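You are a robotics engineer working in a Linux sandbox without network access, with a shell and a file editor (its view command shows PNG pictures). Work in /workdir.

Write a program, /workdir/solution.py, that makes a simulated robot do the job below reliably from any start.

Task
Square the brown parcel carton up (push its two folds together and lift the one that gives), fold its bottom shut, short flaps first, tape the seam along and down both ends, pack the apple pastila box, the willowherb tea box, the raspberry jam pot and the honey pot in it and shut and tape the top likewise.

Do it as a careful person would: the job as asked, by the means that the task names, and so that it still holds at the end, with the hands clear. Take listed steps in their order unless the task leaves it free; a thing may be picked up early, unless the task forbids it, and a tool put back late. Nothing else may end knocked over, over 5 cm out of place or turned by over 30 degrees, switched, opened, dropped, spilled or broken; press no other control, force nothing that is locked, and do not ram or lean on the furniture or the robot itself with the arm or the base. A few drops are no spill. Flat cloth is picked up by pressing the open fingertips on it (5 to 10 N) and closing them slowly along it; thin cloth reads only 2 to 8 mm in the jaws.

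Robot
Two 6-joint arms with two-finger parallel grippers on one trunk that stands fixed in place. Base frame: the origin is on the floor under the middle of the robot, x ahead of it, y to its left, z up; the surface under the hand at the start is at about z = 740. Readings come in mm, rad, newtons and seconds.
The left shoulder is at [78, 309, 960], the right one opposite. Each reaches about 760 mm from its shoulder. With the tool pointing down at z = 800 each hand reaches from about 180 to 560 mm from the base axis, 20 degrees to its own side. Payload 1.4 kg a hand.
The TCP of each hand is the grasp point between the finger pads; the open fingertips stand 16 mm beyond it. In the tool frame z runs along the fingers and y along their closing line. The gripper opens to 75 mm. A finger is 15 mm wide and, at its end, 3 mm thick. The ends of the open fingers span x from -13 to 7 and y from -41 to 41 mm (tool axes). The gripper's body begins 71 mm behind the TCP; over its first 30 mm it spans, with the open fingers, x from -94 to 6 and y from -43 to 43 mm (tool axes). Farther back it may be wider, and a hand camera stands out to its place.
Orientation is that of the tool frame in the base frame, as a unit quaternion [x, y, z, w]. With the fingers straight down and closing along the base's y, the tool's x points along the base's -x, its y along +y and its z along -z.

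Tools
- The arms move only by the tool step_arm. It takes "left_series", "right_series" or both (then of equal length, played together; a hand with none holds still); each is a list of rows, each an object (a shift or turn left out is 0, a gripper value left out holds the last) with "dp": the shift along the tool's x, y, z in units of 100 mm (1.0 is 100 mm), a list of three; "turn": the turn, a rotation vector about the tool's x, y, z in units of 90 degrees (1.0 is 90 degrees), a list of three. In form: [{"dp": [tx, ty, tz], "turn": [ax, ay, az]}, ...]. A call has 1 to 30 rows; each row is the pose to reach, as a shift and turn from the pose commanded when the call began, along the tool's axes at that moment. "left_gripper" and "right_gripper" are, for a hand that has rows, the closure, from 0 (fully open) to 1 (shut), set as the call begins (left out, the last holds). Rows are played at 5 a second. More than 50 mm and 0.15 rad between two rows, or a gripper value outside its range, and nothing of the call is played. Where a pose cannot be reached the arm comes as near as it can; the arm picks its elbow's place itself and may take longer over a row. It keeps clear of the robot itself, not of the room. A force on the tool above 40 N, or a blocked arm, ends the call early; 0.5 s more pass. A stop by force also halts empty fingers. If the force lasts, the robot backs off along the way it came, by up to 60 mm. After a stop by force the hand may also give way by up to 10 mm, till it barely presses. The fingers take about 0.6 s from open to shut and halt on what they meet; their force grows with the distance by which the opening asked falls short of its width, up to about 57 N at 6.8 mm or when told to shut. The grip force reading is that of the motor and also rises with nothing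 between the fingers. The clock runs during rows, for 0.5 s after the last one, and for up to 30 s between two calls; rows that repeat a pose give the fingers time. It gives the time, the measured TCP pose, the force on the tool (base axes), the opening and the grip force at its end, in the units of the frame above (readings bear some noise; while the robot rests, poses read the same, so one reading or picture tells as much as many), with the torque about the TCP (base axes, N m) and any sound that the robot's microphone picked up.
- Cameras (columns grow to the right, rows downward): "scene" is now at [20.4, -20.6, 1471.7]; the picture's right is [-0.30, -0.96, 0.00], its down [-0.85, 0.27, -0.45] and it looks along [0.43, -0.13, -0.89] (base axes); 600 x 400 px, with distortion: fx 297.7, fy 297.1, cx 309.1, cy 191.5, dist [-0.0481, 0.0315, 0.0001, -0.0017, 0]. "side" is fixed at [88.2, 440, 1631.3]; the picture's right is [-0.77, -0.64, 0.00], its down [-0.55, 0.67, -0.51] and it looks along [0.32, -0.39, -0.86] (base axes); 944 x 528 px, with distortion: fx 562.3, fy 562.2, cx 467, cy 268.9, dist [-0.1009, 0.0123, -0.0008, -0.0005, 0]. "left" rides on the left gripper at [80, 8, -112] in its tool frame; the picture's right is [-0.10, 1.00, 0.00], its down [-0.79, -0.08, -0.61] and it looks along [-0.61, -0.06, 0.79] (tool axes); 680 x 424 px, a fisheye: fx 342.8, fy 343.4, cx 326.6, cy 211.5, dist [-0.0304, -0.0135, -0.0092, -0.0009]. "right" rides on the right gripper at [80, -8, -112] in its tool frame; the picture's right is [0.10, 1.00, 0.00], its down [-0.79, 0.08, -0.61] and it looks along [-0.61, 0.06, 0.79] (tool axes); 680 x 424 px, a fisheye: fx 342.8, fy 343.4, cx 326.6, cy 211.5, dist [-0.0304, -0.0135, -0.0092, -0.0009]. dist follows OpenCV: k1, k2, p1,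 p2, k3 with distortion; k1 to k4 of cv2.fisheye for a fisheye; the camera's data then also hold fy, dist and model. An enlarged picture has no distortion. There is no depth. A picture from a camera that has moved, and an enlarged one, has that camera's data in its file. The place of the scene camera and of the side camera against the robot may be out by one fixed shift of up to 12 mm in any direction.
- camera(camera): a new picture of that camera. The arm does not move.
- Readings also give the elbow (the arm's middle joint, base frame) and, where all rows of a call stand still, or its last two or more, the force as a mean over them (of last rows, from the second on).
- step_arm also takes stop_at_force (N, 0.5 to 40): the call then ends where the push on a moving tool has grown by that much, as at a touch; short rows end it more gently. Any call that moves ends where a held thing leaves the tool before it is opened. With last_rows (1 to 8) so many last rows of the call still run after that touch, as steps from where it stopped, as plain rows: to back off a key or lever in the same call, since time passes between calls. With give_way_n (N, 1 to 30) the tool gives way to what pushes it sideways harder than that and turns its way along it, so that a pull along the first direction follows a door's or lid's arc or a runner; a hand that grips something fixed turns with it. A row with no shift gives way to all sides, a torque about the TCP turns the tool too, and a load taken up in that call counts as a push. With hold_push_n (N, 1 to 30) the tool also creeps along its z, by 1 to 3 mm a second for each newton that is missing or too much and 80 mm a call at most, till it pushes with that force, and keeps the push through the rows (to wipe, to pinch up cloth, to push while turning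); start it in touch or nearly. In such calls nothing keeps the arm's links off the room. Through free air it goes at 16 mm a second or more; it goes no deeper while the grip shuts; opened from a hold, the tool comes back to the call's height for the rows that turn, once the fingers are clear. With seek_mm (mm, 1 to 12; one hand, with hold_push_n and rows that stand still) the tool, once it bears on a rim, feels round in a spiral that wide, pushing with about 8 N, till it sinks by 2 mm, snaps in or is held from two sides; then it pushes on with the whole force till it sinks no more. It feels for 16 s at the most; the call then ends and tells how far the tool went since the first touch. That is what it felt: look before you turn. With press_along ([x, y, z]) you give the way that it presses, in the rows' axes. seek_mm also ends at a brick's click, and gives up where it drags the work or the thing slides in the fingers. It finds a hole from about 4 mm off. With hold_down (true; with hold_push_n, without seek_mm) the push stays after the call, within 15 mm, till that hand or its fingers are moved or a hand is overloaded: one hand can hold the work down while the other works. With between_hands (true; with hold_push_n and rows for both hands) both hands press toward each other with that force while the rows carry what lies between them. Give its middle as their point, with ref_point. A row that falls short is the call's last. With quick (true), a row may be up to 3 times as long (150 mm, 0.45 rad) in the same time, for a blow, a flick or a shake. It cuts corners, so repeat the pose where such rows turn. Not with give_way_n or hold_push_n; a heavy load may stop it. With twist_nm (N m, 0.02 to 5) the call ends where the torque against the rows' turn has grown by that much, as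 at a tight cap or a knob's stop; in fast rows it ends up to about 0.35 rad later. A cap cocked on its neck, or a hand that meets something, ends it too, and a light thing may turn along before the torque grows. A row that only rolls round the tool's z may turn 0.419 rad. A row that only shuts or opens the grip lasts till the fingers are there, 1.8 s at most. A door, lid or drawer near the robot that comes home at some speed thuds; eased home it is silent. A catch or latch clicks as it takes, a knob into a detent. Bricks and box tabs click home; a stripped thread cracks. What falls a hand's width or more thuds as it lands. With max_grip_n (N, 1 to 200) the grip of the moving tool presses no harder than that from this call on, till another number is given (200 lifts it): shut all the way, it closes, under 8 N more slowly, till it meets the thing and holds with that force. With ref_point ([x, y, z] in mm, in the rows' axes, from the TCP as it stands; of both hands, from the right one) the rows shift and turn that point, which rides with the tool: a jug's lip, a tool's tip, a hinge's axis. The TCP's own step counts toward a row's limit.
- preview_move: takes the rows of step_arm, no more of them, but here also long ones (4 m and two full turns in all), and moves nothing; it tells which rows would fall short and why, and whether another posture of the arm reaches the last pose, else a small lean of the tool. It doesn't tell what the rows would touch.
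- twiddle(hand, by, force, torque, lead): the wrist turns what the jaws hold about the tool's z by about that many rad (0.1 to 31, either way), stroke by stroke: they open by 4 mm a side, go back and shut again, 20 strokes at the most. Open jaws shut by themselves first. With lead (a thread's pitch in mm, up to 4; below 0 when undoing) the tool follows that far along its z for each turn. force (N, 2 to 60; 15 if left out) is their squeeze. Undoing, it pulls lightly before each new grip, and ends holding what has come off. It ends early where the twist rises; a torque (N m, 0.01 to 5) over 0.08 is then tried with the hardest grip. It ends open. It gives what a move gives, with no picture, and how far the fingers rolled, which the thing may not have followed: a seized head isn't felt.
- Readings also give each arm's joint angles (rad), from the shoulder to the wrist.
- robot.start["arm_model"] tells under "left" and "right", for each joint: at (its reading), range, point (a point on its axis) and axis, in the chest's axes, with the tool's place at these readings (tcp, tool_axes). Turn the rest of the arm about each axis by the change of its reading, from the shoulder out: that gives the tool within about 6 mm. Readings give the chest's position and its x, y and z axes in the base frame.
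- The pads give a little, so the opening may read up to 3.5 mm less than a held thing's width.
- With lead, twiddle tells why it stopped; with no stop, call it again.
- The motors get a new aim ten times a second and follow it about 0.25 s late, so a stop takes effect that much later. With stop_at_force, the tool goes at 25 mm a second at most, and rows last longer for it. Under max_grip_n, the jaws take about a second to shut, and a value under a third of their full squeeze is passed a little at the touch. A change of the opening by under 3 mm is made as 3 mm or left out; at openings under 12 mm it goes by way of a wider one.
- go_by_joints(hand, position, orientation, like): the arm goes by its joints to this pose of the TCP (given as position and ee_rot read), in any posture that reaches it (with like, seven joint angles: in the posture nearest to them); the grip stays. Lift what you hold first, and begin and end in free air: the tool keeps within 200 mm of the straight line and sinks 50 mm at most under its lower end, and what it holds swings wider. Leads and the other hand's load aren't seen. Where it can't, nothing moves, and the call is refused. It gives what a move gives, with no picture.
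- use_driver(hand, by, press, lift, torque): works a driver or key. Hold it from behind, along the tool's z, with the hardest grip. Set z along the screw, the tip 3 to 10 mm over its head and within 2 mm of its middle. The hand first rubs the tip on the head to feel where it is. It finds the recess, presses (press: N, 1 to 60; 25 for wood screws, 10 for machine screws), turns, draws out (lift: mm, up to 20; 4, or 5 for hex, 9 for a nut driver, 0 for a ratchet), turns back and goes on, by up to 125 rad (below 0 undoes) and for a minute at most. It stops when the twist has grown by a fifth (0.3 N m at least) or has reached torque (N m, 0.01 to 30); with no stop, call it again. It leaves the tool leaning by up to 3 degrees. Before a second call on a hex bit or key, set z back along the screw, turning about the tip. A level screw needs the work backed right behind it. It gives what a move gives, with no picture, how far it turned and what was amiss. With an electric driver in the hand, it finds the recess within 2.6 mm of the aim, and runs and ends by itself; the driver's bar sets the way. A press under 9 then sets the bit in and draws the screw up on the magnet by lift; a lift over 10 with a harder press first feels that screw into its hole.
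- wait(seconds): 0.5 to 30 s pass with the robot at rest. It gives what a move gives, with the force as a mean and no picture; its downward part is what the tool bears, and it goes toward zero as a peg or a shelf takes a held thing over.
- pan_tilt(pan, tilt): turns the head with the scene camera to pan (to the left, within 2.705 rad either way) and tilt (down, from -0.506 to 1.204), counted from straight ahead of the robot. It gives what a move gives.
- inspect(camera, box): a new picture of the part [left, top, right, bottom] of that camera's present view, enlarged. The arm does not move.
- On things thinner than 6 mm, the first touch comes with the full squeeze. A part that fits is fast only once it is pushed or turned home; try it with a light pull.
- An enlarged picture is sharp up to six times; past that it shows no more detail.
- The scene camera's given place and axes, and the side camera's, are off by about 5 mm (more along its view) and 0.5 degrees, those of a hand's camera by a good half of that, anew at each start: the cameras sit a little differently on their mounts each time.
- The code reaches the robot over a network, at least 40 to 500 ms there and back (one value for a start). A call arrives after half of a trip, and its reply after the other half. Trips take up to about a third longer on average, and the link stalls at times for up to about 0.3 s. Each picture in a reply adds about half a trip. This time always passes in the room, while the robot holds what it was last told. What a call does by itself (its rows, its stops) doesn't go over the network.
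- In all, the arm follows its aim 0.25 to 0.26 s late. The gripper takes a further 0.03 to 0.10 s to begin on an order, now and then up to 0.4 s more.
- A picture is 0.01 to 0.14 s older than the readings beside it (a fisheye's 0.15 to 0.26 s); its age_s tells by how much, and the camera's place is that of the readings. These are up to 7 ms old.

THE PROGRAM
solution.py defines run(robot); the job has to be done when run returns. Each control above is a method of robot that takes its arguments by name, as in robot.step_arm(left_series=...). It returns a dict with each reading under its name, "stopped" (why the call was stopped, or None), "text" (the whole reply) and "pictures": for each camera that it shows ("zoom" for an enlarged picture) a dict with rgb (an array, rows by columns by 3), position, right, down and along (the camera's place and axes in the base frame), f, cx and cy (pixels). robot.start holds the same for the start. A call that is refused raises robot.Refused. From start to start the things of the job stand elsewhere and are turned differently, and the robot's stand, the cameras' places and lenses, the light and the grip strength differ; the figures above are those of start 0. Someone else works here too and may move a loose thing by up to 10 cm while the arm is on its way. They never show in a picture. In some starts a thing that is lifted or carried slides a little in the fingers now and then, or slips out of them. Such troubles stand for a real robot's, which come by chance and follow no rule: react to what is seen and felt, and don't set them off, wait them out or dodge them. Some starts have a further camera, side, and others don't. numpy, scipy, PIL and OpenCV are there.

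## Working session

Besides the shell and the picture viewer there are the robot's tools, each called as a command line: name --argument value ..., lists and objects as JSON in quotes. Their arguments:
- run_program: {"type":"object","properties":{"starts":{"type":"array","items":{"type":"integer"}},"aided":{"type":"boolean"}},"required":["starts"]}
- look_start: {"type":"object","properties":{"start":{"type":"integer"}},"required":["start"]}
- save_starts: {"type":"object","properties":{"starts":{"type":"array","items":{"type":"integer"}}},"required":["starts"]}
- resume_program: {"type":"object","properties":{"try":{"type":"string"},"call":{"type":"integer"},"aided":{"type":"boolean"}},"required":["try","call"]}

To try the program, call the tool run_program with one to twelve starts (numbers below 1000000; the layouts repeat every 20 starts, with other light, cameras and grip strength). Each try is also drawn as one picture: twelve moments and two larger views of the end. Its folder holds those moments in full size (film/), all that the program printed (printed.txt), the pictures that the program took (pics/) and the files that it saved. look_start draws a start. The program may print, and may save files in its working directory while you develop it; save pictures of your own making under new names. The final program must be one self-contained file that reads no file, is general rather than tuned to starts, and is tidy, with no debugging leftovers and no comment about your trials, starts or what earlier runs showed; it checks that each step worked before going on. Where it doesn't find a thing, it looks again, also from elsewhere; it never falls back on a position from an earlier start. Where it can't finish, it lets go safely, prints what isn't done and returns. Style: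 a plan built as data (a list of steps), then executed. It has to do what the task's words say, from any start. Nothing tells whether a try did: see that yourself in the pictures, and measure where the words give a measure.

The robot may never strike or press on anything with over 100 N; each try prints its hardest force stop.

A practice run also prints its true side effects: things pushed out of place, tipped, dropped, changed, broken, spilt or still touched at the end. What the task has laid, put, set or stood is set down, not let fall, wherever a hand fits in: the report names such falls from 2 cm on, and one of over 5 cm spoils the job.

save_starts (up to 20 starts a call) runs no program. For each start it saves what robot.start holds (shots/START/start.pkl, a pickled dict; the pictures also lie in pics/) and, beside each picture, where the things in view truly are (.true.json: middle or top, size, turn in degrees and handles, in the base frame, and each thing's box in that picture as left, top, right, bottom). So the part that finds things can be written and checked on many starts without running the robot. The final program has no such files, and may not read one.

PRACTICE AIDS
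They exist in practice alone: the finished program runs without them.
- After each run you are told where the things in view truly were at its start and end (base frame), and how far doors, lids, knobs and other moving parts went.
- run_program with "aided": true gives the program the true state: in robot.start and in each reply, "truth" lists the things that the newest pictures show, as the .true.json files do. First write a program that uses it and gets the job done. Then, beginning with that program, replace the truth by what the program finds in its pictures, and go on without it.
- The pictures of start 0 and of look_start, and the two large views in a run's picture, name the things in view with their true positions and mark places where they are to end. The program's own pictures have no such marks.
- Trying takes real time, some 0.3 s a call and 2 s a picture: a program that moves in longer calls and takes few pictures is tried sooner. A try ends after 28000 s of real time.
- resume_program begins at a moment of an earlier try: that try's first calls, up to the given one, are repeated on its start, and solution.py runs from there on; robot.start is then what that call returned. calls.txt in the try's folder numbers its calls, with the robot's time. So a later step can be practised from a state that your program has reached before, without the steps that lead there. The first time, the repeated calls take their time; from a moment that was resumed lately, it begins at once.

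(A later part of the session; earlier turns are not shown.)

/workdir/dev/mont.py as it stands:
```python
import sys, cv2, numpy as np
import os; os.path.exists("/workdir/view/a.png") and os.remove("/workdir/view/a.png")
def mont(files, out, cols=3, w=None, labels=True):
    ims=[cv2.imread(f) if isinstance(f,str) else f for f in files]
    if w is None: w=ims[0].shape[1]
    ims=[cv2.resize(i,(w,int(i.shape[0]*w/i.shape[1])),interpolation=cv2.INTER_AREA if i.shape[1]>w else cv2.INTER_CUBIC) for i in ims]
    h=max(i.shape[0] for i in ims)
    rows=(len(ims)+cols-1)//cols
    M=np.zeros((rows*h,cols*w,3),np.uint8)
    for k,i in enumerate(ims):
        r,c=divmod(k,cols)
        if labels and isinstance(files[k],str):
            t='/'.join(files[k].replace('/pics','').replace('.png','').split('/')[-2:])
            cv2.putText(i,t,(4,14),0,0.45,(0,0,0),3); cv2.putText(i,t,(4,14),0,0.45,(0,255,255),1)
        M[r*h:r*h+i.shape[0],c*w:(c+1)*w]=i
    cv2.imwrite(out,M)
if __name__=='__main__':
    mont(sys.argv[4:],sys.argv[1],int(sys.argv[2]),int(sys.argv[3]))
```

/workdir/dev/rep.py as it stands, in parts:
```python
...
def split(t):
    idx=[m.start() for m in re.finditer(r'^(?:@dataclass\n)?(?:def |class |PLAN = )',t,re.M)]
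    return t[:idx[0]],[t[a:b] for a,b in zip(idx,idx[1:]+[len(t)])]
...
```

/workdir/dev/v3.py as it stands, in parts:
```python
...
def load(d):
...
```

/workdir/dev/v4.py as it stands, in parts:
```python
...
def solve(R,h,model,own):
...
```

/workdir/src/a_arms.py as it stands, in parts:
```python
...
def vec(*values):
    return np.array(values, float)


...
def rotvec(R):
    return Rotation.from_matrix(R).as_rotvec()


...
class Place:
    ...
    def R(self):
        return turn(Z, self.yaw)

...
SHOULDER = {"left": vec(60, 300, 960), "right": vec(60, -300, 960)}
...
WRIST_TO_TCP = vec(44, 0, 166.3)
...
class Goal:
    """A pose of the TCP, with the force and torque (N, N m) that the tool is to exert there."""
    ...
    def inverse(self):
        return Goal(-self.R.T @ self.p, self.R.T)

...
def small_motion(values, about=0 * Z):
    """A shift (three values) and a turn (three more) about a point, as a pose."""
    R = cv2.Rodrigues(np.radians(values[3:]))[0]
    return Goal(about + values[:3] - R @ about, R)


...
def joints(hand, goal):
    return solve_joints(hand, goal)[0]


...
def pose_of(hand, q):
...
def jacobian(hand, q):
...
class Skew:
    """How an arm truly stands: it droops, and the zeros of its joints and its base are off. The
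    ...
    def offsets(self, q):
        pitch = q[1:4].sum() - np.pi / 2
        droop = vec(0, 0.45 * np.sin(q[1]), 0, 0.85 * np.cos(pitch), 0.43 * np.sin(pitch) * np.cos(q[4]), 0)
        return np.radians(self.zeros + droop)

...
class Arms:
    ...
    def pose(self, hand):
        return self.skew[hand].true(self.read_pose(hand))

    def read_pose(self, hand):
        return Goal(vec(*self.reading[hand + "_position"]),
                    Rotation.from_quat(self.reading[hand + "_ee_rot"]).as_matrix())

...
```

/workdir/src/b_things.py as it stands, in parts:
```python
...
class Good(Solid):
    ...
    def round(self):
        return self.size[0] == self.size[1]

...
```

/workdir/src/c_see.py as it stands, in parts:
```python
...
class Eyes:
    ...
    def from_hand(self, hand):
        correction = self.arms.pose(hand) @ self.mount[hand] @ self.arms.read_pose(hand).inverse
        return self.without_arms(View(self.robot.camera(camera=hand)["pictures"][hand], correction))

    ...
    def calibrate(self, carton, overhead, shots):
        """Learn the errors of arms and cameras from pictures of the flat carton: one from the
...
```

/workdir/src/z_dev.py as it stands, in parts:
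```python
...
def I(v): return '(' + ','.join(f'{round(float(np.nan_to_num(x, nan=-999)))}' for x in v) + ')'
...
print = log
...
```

run_program --starts '[18]' --aided true

```text
start 18: the program ran to its end; ended at 224 s after 125 calls; force stops 0; side effects: none; picture: runs/077_start18/film.png
truly, at the start (base frame, mm): brown parcel carton middle [459.0, -155.0, 742.0], turned -79.0 degrees; apple pastila box middle [487.0, 107.0, 765.0], turned -91.0 degrees; brown parcel carton inside top [415.0, -163.0, 813.0], turned -79.0 degrees; willowherb tea box middle [571.0, 105.0, 783.0], turned -91.0 degrees; raspberry jam pot middle [400.0, 152.0, 785.0], turned -91.0 degrees; honey pot middle [398.0, 64.0, 785.0], turned -91.0 degrees; brown parcel carton left bottom flap middle [372.0, -141.0, 748.0], turned to 0.0 degrees (shut 90.0, open 0.0); brown parcel carton front bottom flap middle [374.0, -171.0, 742.0], turned to 0.0 degrees (shut 90.0, open 0.0); brown parcel carton left wall middle [453.0, -125.0, 748.0], turned to 2.0 degrees (shut 90.0, open 0.0); parcel goods board middle [479.0, 107.0, 744.0], turned -91.0 degrees; brown parcel carton back bottom flap middle [401.0, -309.0, 751.0], turned to 0.0 degrees (shut 90.0, open 0.0); brown parcel carton right bottom flap middle [410.0, -337.0, 744.0], turned to -0.0 degrees (shut 90.0, open 0.0); brown parcel carton back wall middle [485.0, -292.0, 751.0], turned to 178.0 degrees (shut 90.0, open 0.0); brown parcel carton left top flap middle [534.0, -109.0, 748.0], turned to 0.0 degrees (shut 90.0, open 0.0); brown parcel carton front top flap middle [543.0, -138.0, 742.0], turned to 0.0 degrees (shut 90.0, open 0.0); brown parcel carton right wall middle [491.0, -322.0, 744.0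], turned to 2.0 degrees (shut 90.0, open 0.0)
truly, at the end (base frame, mm): brown parcel carton middle [459.0, -155.0, 742.0], turned -79.0 degrees; apple pastila box middle [487.0, 107.0, 765.0], turned -91.0 degrees; brown parcel carton inside top [415.0, -163.0, 813.0], turned -79.0 degrees; willowherb tea box middle [571.0, 105.0, 783.0], turned -91.0 degrees; raspberry jam pot middle [400.0, 152.0, 785.0], turned -91.0 degrees; honey pot middle [398.0, 64.0, 785.0], turned -91.0 degrees; brown parcel carton back bottom flap middle [401.0, -309.0, 751.0], turned to 0.0 degrees (shut 90.0, open 0.0); brown parcel carton right bottom flap middle [410.0, -337.0, 744.0], turned to -0.0 degrees (shut 90.0, open 0.0); brown parcel carton front bottom flap middle [374.0, -171.0, 742.0], turned to 0.0 degrees (shut 90.0, open 0.0); brown parcel carton back wall middle [485.0, -292.0, 751.0], turned to 178.0 degrees (shut 90.0, open 0.0); brown parcel carton left bottom flap middle [372.0, -141.0, 748.0], turned to 0.0 degrees (shut 90.0, open 0.0); brown parcel carton right wall middle [491.0, -322.0, 744.0], turned to 2.0 degrees (shut 90.0, open 0.0); brown parcel carton left wall middle [453.0, -125.0, 748.0], turned to 2.0 degrees (shut 90.0, open 0.0); brown parcel carton back top flap middle [570.0, -276.0, 751.0], turned to 0.0 degrees (shut 90.0, open 0.0); brown parcel carton right top flap middle [572.0, -306.0, 744.0], turned to -0.0 degrees (shut 90.0, open 0.0); brown parcel carton front top flap middle [543.0, -138.0, 742.0], turned to 0.0 degrees (shut 90.0, open 0.0)
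truly, parts that move: brown parcel carton left bottom flap turns from 90 (shut) to 0 (open) degrees: 0 at the start, 0 to 0 on the way, 0 at the end; brown parcel carton front bottom flap turns from 90 (shut) to 0 (open) degrees: 0 at the start, 0 to 0 on the way, 0 at the end; brown parcel carton left wall turns from 90 (shut) to 0 (open) degrees: 2 at the start, 2 to 2 on the way, 2 at the end; brown parcel carton back bottom flap turns from 90 (shut) to 0 (open) degrees: 0 at the start, 0 to 0 on the way, 0 at the end; brown parcel carton right bottom flap turns from 90 (shut) to 0 (open) degrees: -0 at the start, -0 to -0 on the way, -0 at the end; brown parcel carton back wall turns from 90 (shut) to 0 (open) degrees: 178 at the start, 178 to 178 on the way, 178 at the end; brown parcel carton left top flap turns from 90 (shut) to 0 (open) degrees: 0 at the start, 0 to 0 on the way, 0 at the end; brown parcel carton front top flap turns from 90 (shut) to 0 (open) degrees: 0 at the start, 0 to 0 on the way, 0 at the end
```

```bash
cd /workdir && cat > /tmp/t.py <<'EOF'
src=open('/workdir/dev/v3.py').read().split('out={}')[0]; exec(src)
d='runs/077_start18'
r,c,over,shots=load(d)
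flat=r.eyes.calibrate(c,over,shots); sh=flat.shape; rows=[]
for f in sorted(glob.glob(d+'/v*_right.png')):
    n=int(f.split('/v')[-1][:3]); r.go(n); read=r.arms.read_pose('right'); vw=r.eyes.from_hand('right'); p=vw.pose
    by,i2,f2=_fit([vw],'brown',lambda by:(sh,[p@small_motion(by)]),vec(12,12,12,1,1,1),(45,30,20,10,6,4,3))
    m=r.arms.pose('right'); t=p@small_motion(by)@p.inverse@m
    rows.append((joints('right',read),read.p,read.R,t.p,t.R))
    print(n,np.degrees(joints('right',read)).round().astype(int),(t.p-read.p).round().astype(int),'res',(t.p-m.p).round().astype(int),np.degrees(rotvec(t.R@m.R.T)),f2)
pickle.dump(rows,open('view/rows.pkl','wb'))
EOF
python3 /tmp/t.py
```

```text
24 [-10  17  99  74  66 -28] [ 2 -4 14] res [-7 -8 -2] [ 0.9 -0.7 -0.3] [1.]
26 [ -14   -1  108   54   77 -105] [  4   8 -20] res [-3 -2 -4] [ 0.5 -0.5  0.2] [1.]
28 [ 47  44  92  76 145 -94] [ 23 -23  -2] res [ 2  3 -3] [-0.5  0.5 -0.6] [1.]
30 [ 65   1 127  38 142 -72] [ 13 -27 -12] res [-15   6   0] [-1.1  0.5 -0.3] [1.]
32 [ 27  17 100  74 112  69] [  2 -20   9] res [ 0  2 -1] [-0.2 -0.1 -0. ] [1.]
34 [-33  48  67  69  38  81] [ 4  4 -1] res [-23  -7  -5] [ 0.8 -0.1 -0.1] [1.]
36 [-41  31 121  59  30  93] [29  5 10] res [-3 -2 -6] [ 0.4 -0.8  0.2] [1.]
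38 [-58   3 142  15  25  91] [ 3 10 -5] res [-32  -6  -5] [ 0.3  0.  -0.4] [1.]
43 [-58   3 142  14  25  90] [ 3  9 -4] res [-32  -6  -5] [ 0.2 -0.  -0.5] [1.]
45 [-55   8 138  23  26  92] [ 6  7 -1] res [-28  -7  -5] [ 0.3 -0.2 -0.5] [1.]
47 [-51  14 134  32  26  92] [9 8 3] res [-23  -5  -4] [ 0.1 -0.3 -0.5] [1.]
49 [-48  20 129  42  27  93] [14  6  6] res [-18  -5  -4] [ 0.2 -0.5 -0.4] [1.]
51 [-45  25 125  51  28  93] [22  4 10] res [-10  -5  -3] [ 0.3 -0.5 -0.1] [1.]
53 [-41  31 121  60  29  94] [30  2 11] res [-2 -5 -4] [ 0.6 -0.8 -0.1] [1.]
55 [-39  34 110  62  30  92] [30  1 10] res [-1 -6 -4] [ 0.6 -0.5 -0.1] [1.]
57 [-38  38  99  63  32  90] [23  1  7] res [-7 -8 -5] [ 0.9 -0.5 -0.1] [1.]
59 [-36  41  89  65  34  87] [17  0  5] res [-12 -10  -5] [ 1.  -0.4 -0.2] [1.]
61 [-35  45  78  67  36  85] [10  2  3] res [-18  -9  -4] [ 0.7 -0.3 -0.3] [1.]
63 [-33  48  67  69  38  82] [ 4  1 -1] res [-23 -10  -5] [ 0.9 -0.2 -0.4] [1.]
65 [-21  43  74  70  53  80] [-5  3  5] res [-22  -6  -2] [ 0.3 -0.2 -0.6] [1.]
67 [-9 36 81 72 67 77] [-7  0  9] res [-16  -4   0] [ 0.1  0.6 -0.6] [1.]
69 [ 3 30 87 72 82 75] [-10  -6  11] res [-13  -3   1] [ 0.2  0.1 -0.4] [1.]
71 [15 23 94 73 97 72] [ -6 -13  11] res [-7 -1  1] [ 0.1  0.1 -0.4] [1.]
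73 [ 27  17 100  75 112  69] [  3 -21   9] res [ 1  0 -2] [ 0.   0.  -0.5] [1.]
75 [ 10  14 109  62  95  73] [ -4 -10   7] res [-3  0  0] [-0.1  0.   0.1] [1.]
77 [ -7  11 117  50  77  77] [-2  3  4] res [-3  0 -1] [-0.3  0.2  0. ] [1.]
79 [-24   9 125  38  60  81] [10 10 -2] res [ 0 -3 -3] [-0.5  0.2  0.1] [1.]
81 [-41   6 133  27  43  86] [19 13 -7] res [-3 -4 -7] [-0.2  0.2  0.1] [1.]
83 [-58   3 142  14  25  90] [ 3 10 -4] res [-32  -6  -5] [ 0.2 -0.  -0.5] [1.]
85 [-55   9 138  23  26  91] [ 6  8 -2] res [-27  -7  -6] [ 0.3 -0.2 -0.4] [1.]
87 [-51  14 134  32  27  92] [9 7 3] res [-23  -6  -4] [ 0.2 -0.2 -0.5] [1.]
89 [-48  20 129  42  27  93] [14  6  7] res [-17  -6  -4] [ 0.2 -0.5 -0.4] [1.]
91 [-45  25 125  50  28  93] [22  4  9] res [-9 -5 -3] [ 0.3 -0.5 -0.1] [1.]
93 [-10  17  99  74  66 -28] [ 2 -4 13] res [-7 -8 -3] [ 1.  -0.7 -0.3] [1.]
95 [-11  13 101  69  69 -47] [1 2 5] res [-5 -4 -4] [ 0.6 -0.9  0.2] [1.]
97 [-12   8 103  64  71 -66] [1 6 0] res [-3 -2 -1] [ 0.3 -0.6  0.1] [1.]
99 [-13   3 106  59  74 -86] [ 4  8 -9] res [-1 -1 -2] [ 0.2 -0.3  0.2] [1.]
101 [ -14   -1  107   54   77 -105] [  4   9 -20] res [-3 -1 -4] [ 0.4 -0.5  0.1] [1.]
103 [  6   0 112  50  93 -96] [  4  -6 -17] res [ 1 -2 -1] [ 0.4  0.  -0.1] [1.]
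105 [ 26   0 118  46 109 -88] [  8 -18 -17] res [ 2  1 -2] [ 0.1  0.3 -0.1] [1.]
107 [ 45   1 122  42 125 -80] [ 18 -26 -15] res [ 2  4 -1] [-0.3  0.8 -0. ] [1.]
109 [ 65   3 127  38 141 -72] [ 13 -27 -12] res [-15   7   0] [-1.   0.4 -0.2] [1.]
111 [ 60  12 118  47 142 -78] [ 14 -24  -9] res [-12   9   0] [-0.8  0.4  0.1] [1.]
113 [ 56  22 110  56 143 -83] [ 16 -22  -7] res [-8  9 -2] [-0.6  0.1  0. ] [1.]
115 [ 52  33 101  66 144 -89] [ 21 -21  -6] res [-1  7 -4] [-0.6  0.1 -0.1] [1.]
117 [ 47  44  92  75 145 -95] [ 22 -21  -3] res [ 1  5 -4] [-0.5  0.3 -0.3] [1.]
119 [ 33  37  94  74 126 -78] [  9 -19   4] res [-4  3 -4] [0.5 0.1 0.1] [1.]
121 [ 19  31  96  75 106 -62] [  1 -10  13] res [-6  5 -1] [0.3 0.5 0.1] [1.]
123 [  4  24  98  74  86 -45] [-3 -3 17] res [-8  2  2] [ 0.2 -0.3  0. ] [1.]
```

```bash
cd /workdir && cat > /tmp/t2.py <<'EOF'
exec(open('/workdir/dev/v.py').read())
rows=pickle.load(open('view/rows.pkl','rb')); I=lambda v:str(np.round(v).astype(int))
for q,p,R,tp,tR in rows[8:29]+rows[33:]:
    e=lambda s:(tp+tR@s)-(p+R@s)
    out=vec(np.cos(q[0]),np.sin(q[0]),0)
    print(I(np.degrees(q)),'p',I(p),'tcp',I(e(0*Z)),'tool',I(R.T@e(0*Z)),'cam',I(e(vec(80,0,-112))),'wrist',I(e(-WRIST_TO_TCP)),'w',I(p-R@WRIST_TO_TCP))
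EOF
python3 /tmp/t2.py; python3 - <<'EOF'
import pickle,numpy as np
s=pickle.load(open('/workdir/shots/18/start.pkl','rb')); print(s['right_position'],s['right_joint angles']); print(s['arm_model']['right'])
EOF
```

```text
[-58   3 142  14  25  90] p [ 342 -430  960] tcp [ 3  9 -4] tool [ 2 -7  7] cam [12 -9  0] wrist [ 7  2 -5] w [ 193 -511  988]
[-55   8 138  23  26  92] p [ 350 -419  945] tcp [ 6  7 -1] tool [ 3 -3  8] cam [ 15 -11  -1] wrist [ 9  1 -4] w [ 208 -510  977]
[-51  14 134  32  26  92] p [ 358 -404  931] tcp [9 8 3] tool [ 8 -1  9] cam [19 -9  0] wrist [13  2 -1] w [ 226 -508  966]
[-48  20 129  42  27  93] p [ 364 -387  919] tcp [14  6  6] tool [13  3  9] cam [ 24 -10  -1] wrist [17  1  1] w [ 243 -503  956]
[-45  25 125  51  28  93] p [ 368 -369  909] tcp [22  4 10] tool [21  7  9] cam [ 32 -10  -1] wrist [26 -1  3] w [ 259 -497  947]
[-41  31 121  60  29  94] p [ 370 -350  898] tcp [30  2 11] tool [30 11  8] cam [ 39 -11  -3] wrist [33 -2  3] w [ 276 -489  936]
[-39  34 110  62  30  92] p [ 403 -368  905] tcp [30  1 10] tool [26 15  8] cam [ 41 -12  -3] wrist [34 -3  1] w [ 313 -508  947]
[-38  38  99  63  32  90] p [ 436 -384  912] tcp [23  1  7] tool [18 15  6] cam [ 36 -14  -4] wrist [29 -5 -3] w [ 350 -525  960]
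[-36  41  89  65  34  87] p [ 466 -397  921] tcp [17  0  5] tool [12 13  4] cam [ 32 -16  -4] wrist [24 -7 -5] w [ 384 -538  975]
[-35  45  78  67  36  85] p [ 494 -406  932] tcp [10  2  3] tool [7 7 3] cam [ 26 -14  -3] wrist [18 -6 -5] w [ 415 -546  992]
[-33  48  67  69  38  82] p [ 520 -412  943] tcp [ 4  1 -1] tool [1 3 3] cam [ 22 -16  -4] wrist [14 -8 -9] w [ 443 -551 1010]
[-21  43  74  70  53  80] p [ 497 -323  921] tcp [-5  3  5] tool [ 5 -6 -2] cam [16 -9  2] wrist [11 -6 -4] w [ 467 -457 1025]
[-9 36 81 72 67 77] p [ 452 -257  908] tcp [-7  0  9] tool [ 4 -7 -8] cam [18 -8  7] wrist [18 -7 -2] w [ 466 -364 1043]
[ 3 30 87 72 82 75] p [ 403 -219  903] tcp [-10  -6  11] tool [ -1 -13 -10] cam [ 13 -10  11] wrist [ 19 -10  -1] w [ 444 -282 1058]
[15 23 94 73 97 72] p [ 355 -200  906] tcp [ -6 -13  11] tool [ -8 -15  -8] cam [ 14 -13  14] wrist [ 25 -12  -1] w [ 404 -209 1070]
[ 27  17 100  75 112  69] p [ 316 -197  918] tcp [  3 -21   9] tool [-17 -16   1] cam [ 19 -18  15] wrist [ 33 -14  -3] w [ 352 -152 1080]
[ 10  14 109  62  95  73] p [ 341 -221  892] tcp [ -4 -10   7] tool [-7 -9 -6] cam [ 15 -10  11] wrist [28 -9 -2] w [ 372 -244 1059]
[ -7  11 117  50  77  77] p [ 366 -258  886] tcp [-2  3  4] tool [ 4 -1 -3] cam [20 -3  7] wrist [28 -3 -2] w [ 361 -337 1039]
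[-24   9 125  38  60  81] p [ 382 -310  899] tcp [10 10 -2] tool [9 6 9] cam [31 -2  2] wrist [32 -2 -4] w [ 322 -417 1021]
[-41   6 133  27  43  86] p [ 376 -373  925] tcp [19 13 -7] tool [ 9  5 22] cam [36 -4 -2] wrist [32  0 -7] w [ 264 -477 1004]
[-58   3 142  14  25  90] p [ 342 -433  959] tcp [ 3 10 -4] tool [ 2 -8  7] cam [12 -9  0] wrist [ 7  2 -6] w [ 192 -513  987]
[-10  17  99  74  66 -28] p [ 329 -297  935] tcp [ 2 -4 13] tool [ -1   2 -13] cam [ 18 -12  16] wrist [ 25 -14  -3] w [ 386 -357 1085]
[-11  13 101  69  69 -47] p [ 343 -323  934] tcp [1 2 5] tool [-3  2 -4] cam [17 -6  8] wrist [27 -8 -5] w [ 376 -360 1099]
[-12   8 103  64  71 -66] p [ 363 -348  942] tcp [1 6 0] tool [-5  2  2] cam [17 -1  2] wrist [29 -5 -4] w [ 366 -364 1113]
[-13   3 106  59  74 -86] p [ 386 -371  960] tcp [ 4  8 -9] tool [-6  1 11] cam [ 21   1 -10] wrist [32 -4 -6] w [ 354 -367 1129]
[ -14   -1  107   54   77 -105] p [ 407 -390  984] tcp [  4   9 -20] tool [-6  3 21] cam [ 24   1 -23] wrist [ 31  -5 -10] w [ 343 -369 1142]
[  6   0 112  50  93 -96] p [ 410 -317  964] tcp [  4  -6 -17] tool [ 5  3 17] cam [ 29  -8 -17] wrist [ 34 -11  -7] w [ 350 -271 1118]
[ 26   0 118  46 109 -88] p [ 395 -246  953] tcp [  8 -18 -17] tool [13  5 21] cam [ 36 -12 -13] wrist [ 34 -13  -7] w [ 319 -176 1091]
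[ 45   1 122  42 125 -80] p [ 365 -178  957] tcp [ 18 -26 -15] tool [19  6 28] cam [ 44 -12  -8] wrist [ 36 -16  -6] w [ 258 -100 1067]
[ 65   3 127  38 141 -72] p [ 320 -114  969] tcp [ 13 -27 -12] tool [15 18 22] cam [31 -6 -1] wrist [ 22 -17  -4] w [ 178  -50 1042]
[ 60  12 118  47 142 -78] p [ 344 -118  963] tcp [ 14 -24  -9] tool [11 12 23] cam [34 -4 -5] wrist [ 23 -15  -2] w [ 210  -36 1033]
[ 56  22 110  56 143 -83] p [ 369 -125  947] tcp [ 16 -22  -7] tool [10  8 25] cam [ 36  -4 -10] wrist [ 25 -14  -3] w [ 245  -25 1011]
[ 52  33 101  66 144 -89] p [ 394 -137  926] tcp [ 21 -21  -6] tool [12  1 28] cam [ 41  -6 -15] wrist [ 31 -14  -4] w [282 -20 985]
[ 47  44  92  75 145 -95] p [ 418 -152  901] tcp [ 22 -21  -3] tool [16  0 26] cam [ 41  -9 -18] wrist [ 33 -13  -2] w [318 -23 955]
[ 33  37  94  74 126 -78] p [ 397 -240  891] tcp [  9 -19   4] tool [18  0 10] cam [ 33 -11  -7] wrist [ 26 -13  -1] w [373 -99 986]
[ 19  31  96  75 106 -62] p [ 360 -286  889] tcp [  1 -10  13] tool [14  0 -8] cam [27 -7  6] wrist [25 -7  0] w [ 402 -185 1021]
[  4  24  98  74  86 -45] p [ 332 -298  900] tcp [-3 -3 17] tool [  7   4 -16] cam [19 -6 18] wrist [23 -6  2] w [ 406 -273 1054]
[304.6, -136.2, 973.5] [0.51, 0.215, 0.0, 1.613, 1.304, 1.56, 0.524]
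{'at': [0.50911, 0.21468, 0.0, 1.61181, 1.30341, 1.56015, 0.52395], 'range': [[-2.58309, 3.01942], [-1.53589, 2.05949], [0.0, 0.0], [0.03491, 3.05433], [-1.53589, 1.53589], [0.03491, 3.10669], [-2.05949, 2.05949]], 'point': [[60.0, -300.0, -40.9], [77.5, -290.2, 0.0], [77.5, -290.2, 0.0], [126.6, -262.8, 257.9], [346.8, -139.9, 254.0], [382.0, -120.2, 180.5], [347.7, -138.9, 144.7]], 'axis': [[0.0, 0.0, 1.0], [-0.4874, 0.8732, 0.0], [0.0, 0.0, 0.0], [-0.4874, 0.8732, 0.0], [-0.4874, 0.8732, 0.0], [-0.8731, -0.4874, -0.0117], [0.0051, 0.0149, -0.9999]], 'slides': [False, False, False, False, False, False, False], 'tcp': [304.4, -136.3, 13.5], 'tool_axes': [[-0.9999, 0.0147, -0.0049], [0.0146, 0.9998, 0.015], [0.0051, 0.0149, -0.9999]]}
```

```bash
cd /workdir && ls runs/077_start18/film; grep -E '^(23|25|27|29|31|33|35|37|42|52|62|72|82|92|100|108|116) ' runs/077_start18/calls.txt | tr '\n' ';'; python3 -c "
from PIL import Image; import glob
print(Image.open(glob.glob('runs/077_start18/film/*')[0]).size)"; python3 dev/mont.py view/a.png 3 640 runs/077_start18/film/0[3-8]*
```

```text
00_0s.png
01_13s.png
02_25s.png
03_50s.png
04_65s.png
05_90s.png
06_102s.png
07_123s.png
08_140s.png
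09_168s.png
10_189s.png
11_224s.png
23 54.4 s step_arm;25 59.5 s step_arm;27 64.9 s step_arm;29 69.3 s step_arm;31 76.5 s step_arm;33 82.3 s step_arm;35 85.9 s step_arm;37 90.2 s step_arm;42 102.0 s step_arm;52 115.2 s step_arm;62 128.3 s step_arm;72 142.6 s step_arm;82 157.7 s step_arm;92 175.1 s step_arm;100 186.7 s step_arm;108 197.7 s step_arm;116 208.8 s step_arm;(640, 400)
```

View /workdir/view/a.png

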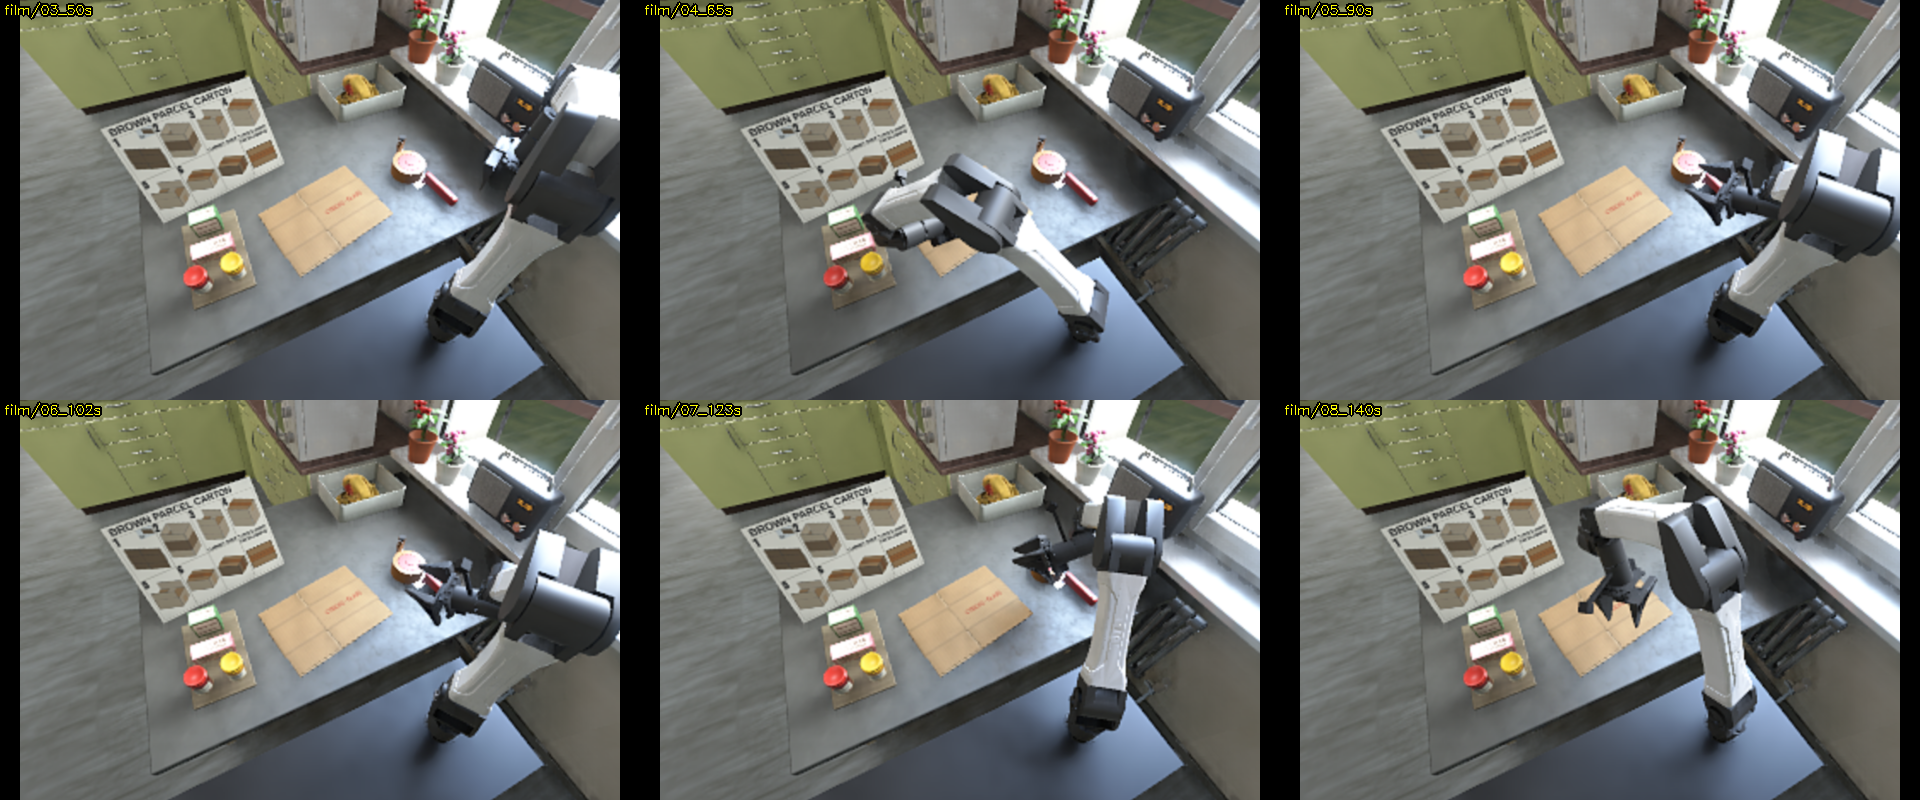

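```bash
cd /workdir && cat > dev/v6.py <<'EOF'
exec(open('/workdir/dev/v.py').read())
from scipy.optimize import least_squares
np.set_printoptions(precision=2)
rows=pickle.load(open('view/rows.pkl','rb')); h='right'
def twist(a,b): return np.r_[(b.p-a.p)/1000,rotvec(b.R@a.R.T)]
def model(kind,x,q):
    q1=q+Skew(h).offsets(q)+np.radians(x[:6]); P=pose_of(h,q1); T=small_motion(x[6:12],SHOULDER[h])@P; a,b=x[18:20]
    if kind=='rigid': return T
    J=jacobian(h,q1); t=twist(P,T); d=np.linalg.solve(J,t)
    if kind=='lin': pass
    if kind=='clip': d=np.clip(d,-np.radians(10+a),np.radians(10+a))
    if kind=='max': d*=min(1,np.radians(10+a)/np.abs(d).max())
    if kind=='norm': d*=min(1,np.radians(15+a)/np.linalg.norm(d))
    if kind=='tanh': L=np.radians(15+a); n=np.linalg.norm(d); d*=np.tanh(n/L)*L/n
    if kind=='dls':
        W=np.diag([1,1,1,*[0.3*np.exp(b/5)]*3]); A=W@J; lam=0.03*np.exp(a/5); d=A.T@np.linalg.solve(A@A.T+lam**2*np.eye(6),W@t)
    return pose_of(h,q1+d)
def res(x,kind):
    o=[]
    for q,p,R,tp,tR in rows:
        t=twist(model(kind,x,q)@small_motion(x[12:18]),Goal(tp,tR)); o.append(np.r_[t[:3]*1000,np.degrees(t[3:])*4])
    return np.array(o)
sp=np.r_[[3]*3,[8]*3,[40]*3,[2]*3,[2]*3,[.3]*3,20,20]
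for kind in sys.argv[1:]:
    x0=np.r_[0,0,1,9,-2,0,46,-12,8,0,0,0,np.zeros(8)]+.01
    s=least_squares(lambda x:np.r_[res(x,kind).ravel(),x/sp],x0,max_nfev=25); r=res(s.x,kind)
    print(kind,np.sqrt((r**2).mean(0)),s.x)
EOF
time python3 dev/v6.py rigid lin clip max norm tanh dls
```

```text
rigid [7.15 2.29 1.69 1.2  1.22 1.18] [-0.25  1.06  1.16  8.48 -2.22 -1.95 35.76 -6.25  0.03 -0.06  0.16 -0.11  0.84 -2.55 -7.4   0.33 -0.37  0.04  0.    0.  ]
lin [6.93 2.47 1.98 1.37 1.64 1.38] [ 0.05  0.7   0.35  9.46 -2.16 -1.64 35.7  -4.79 -4.66 -0.03  0.41 -0.5   0.17 -2.67 -9.79  0.35 -0.48 -0.33  0.    0.  ]
clip [5.38 4.23 2.73 2.28 2.68 2.49] [  1.81   0.21  -3.03  12.35  -2.27  -2.19  30.3   -2.99 -10.79  -0.22   1.    -2.62  -0.07  -2.06  -2.74   0.2   -0.1   -0.09  -1.68   0.  ]
max [1.54 1.63 1.44 1.31 1.41 1.12] [-0.97  0.87  0.47  9.13 -2.26 -1.72 43.26 -7.83 -0.75 -0.18  0.53  0.99 -0.74 -0.17 -7.23  0.31 -0.41 -0.02 -0.45  0.  ]
norm [1.85 1.69 1.56 1.3  1.34 1.08] [-0.82  1.02  0.33  9.14 -2.31 -1.61 44.22 -9.13  0.24 -0.2   0.51  0.97 -0.84 -0.43 -6.34  0.27 -0.41 -0.05 -2.03  0.  ]
tanh [1.9  1.69 1.56 1.3  1.34 1.08] [ -0.78   1.03   0.35   9.11  -2.31  -1.66 116.51 -23.98   0.79  -0.53   1.34   2.45  -0.86  -0.38  -6.43   0.27  -0.42   0.01  -2.     0.  ]
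dls [5.08 2.65 2.22 1.32 1.37 1.29] [  3.57  -0.72   1.69   9.49  -2.2   -1.98  48.51  -2.35  -8.52  -0.08   0.52  -3.93  -0.36  -2.39 -13.03   0.29  -0.41   0.06   3.51   4.84]
real	1m3.408s
user	1m3.521s
sys	0m0.060s
```

```bash
cd /workdir && cat > dev/v7.py <<'EOF'
exec(open('/workdir/dev/v6.py').read().split('def model')[0])
def lim(d,L): return d*min(1,L/np.abs(d).max())
def model(kind,x,q):
    z=Skew(h).offsets(q)*x[19]+np.radians(x[:6]); B=small_motion(x[6:12],SHOULDER[h]); L=np.radians(10+x[18])
    def step(q): P=pose_of(h,q); return lim(np.linalg.solve(jacobian(h,q),twist(P,B@P)),L)
    if kind=='A': return pose_of(h,q+z+step(q+z))
    if kind=='C': return pose_of(h,q+z+step(q))
    if kind in('B','B2'):
        d=0*q
        for _ in range(6): d=d+0.8*(step(q+d+z*(kind=='B'))-d)
        return pose_of(h,q+z+d)
    if kind[0]=='D':
        n=int(kind[1]); q1=q+z*(kind[-1]!='c'); T=B@pose_of(h,q1)
        for _ in range(n): q1=q1+lim(np.linalg.solve(jacobian(h,q1),twist(pose_of(h,q1),T)),L/n)
        return pose_of(h,q1+z*(kind[-1]=='c'))
def res(x,kind):
    o=[]
    for q,p,R,tp,tR in rows[8:28]+rows[33:]:
        t=twist(model(kind,x,q)@small_motion(x[12:18]),Goal(tp,tR)); o.append(np.r_[t[:3]*1000,np.degrees(t[3:])*4])
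    return np.array(o)
sp=np.r_[[3]*3,[8]*3,[40]*3,[2]*3,[2]*3,[.3]*3,20,20]
for kind in sys.argv[1:]:
    x0=np.r_[-1,1,.5,9,-2,-1.7,43,-8,0,0,0.5,1,np.zeros(7),1]+.01
    s=least_squares(lambda x:np.r_[res(x,kind).ravel(),x/sp],x0,max_nfev=8); r=res(s.x,kind)
    print(kind,np.sqrt((r**2).mean(0)),s.x)
EOF
(python3 dev/v7.py A C D2 D2c D3 & python3 dev/v7.py B B2; wait)
```

```text
A [1.52 1.47 1.42 1.27 1.38 1.07] [-1.03  0.81  0.45  9.12 -2.33 -1.7  43.55 -8.19 -0.51 -0.26  0.64  1.14 -0.72 -0.21 -7.39  0.33 -0.33  0.03 -0.45  1.01]
C [1.53 1.56 1.31 1.11 1.28 0.92] [-1.18  1.06  0.39  9.67 -2.17 -1.81 45.21 -6.16 -2.99 -0.31 -0.36  1.01  0.08  0.12 -7.19  0.25 -0.23 -0.   -0.5   0.64]
D2 [1.64 1.79 1.22 1.22 1.39 1.01] [-1.25  0.43  1.21  8.81 -2.28 -1.7  46.13 -7.85 -1.47 -0.24  0.58  1.38 -0.53 -0.05 -7.52  0.33 -0.34  0.01  0.22  0.61]
D2c [1.97 1.97 2.14 1.03 1.39 1.  ] [-1.44  0.95  0.61  9.77 -2.07 -1.89 45.63 -5.04 -5.05 -0.21 -0.63  1.21  0.38  0.17 -6.27  0.26 -0.29 -0.01 -0.31  0.25]
D3 [1.71 1.84 1.3  1.21 1.39 1.01] [-1.27  0.37  1.3   8.82 -2.26 -1.68 46.31 -7.66 -2.05 -0.22  0.54  1.39 -0.46 -0.05 -7.49  0.33 -0.34 -0.02  0.28  0.53]
B [3.13 2.28 2.41 1.34 1.45 1.13] [-1.63  0.51  1.84  8.65 -2.13 -1.92 44.96 -6.68 -4.22 -0.11 -0.16  1.6   0.44  0.1  -6.39  0.32 -0.46  0.1   0.71  0.04]
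B2 [3.38 2.74 3.27 1.14 1.79 1.29] [ -1.6    1.22  -0.67  11.25  -1.87  -2.06  41.03  -4.13 -12.88   0.03  -1.33   1.22   0.95  -0.44  -2.25   0.29  -0.42   0.    -1.19   0.04]
```

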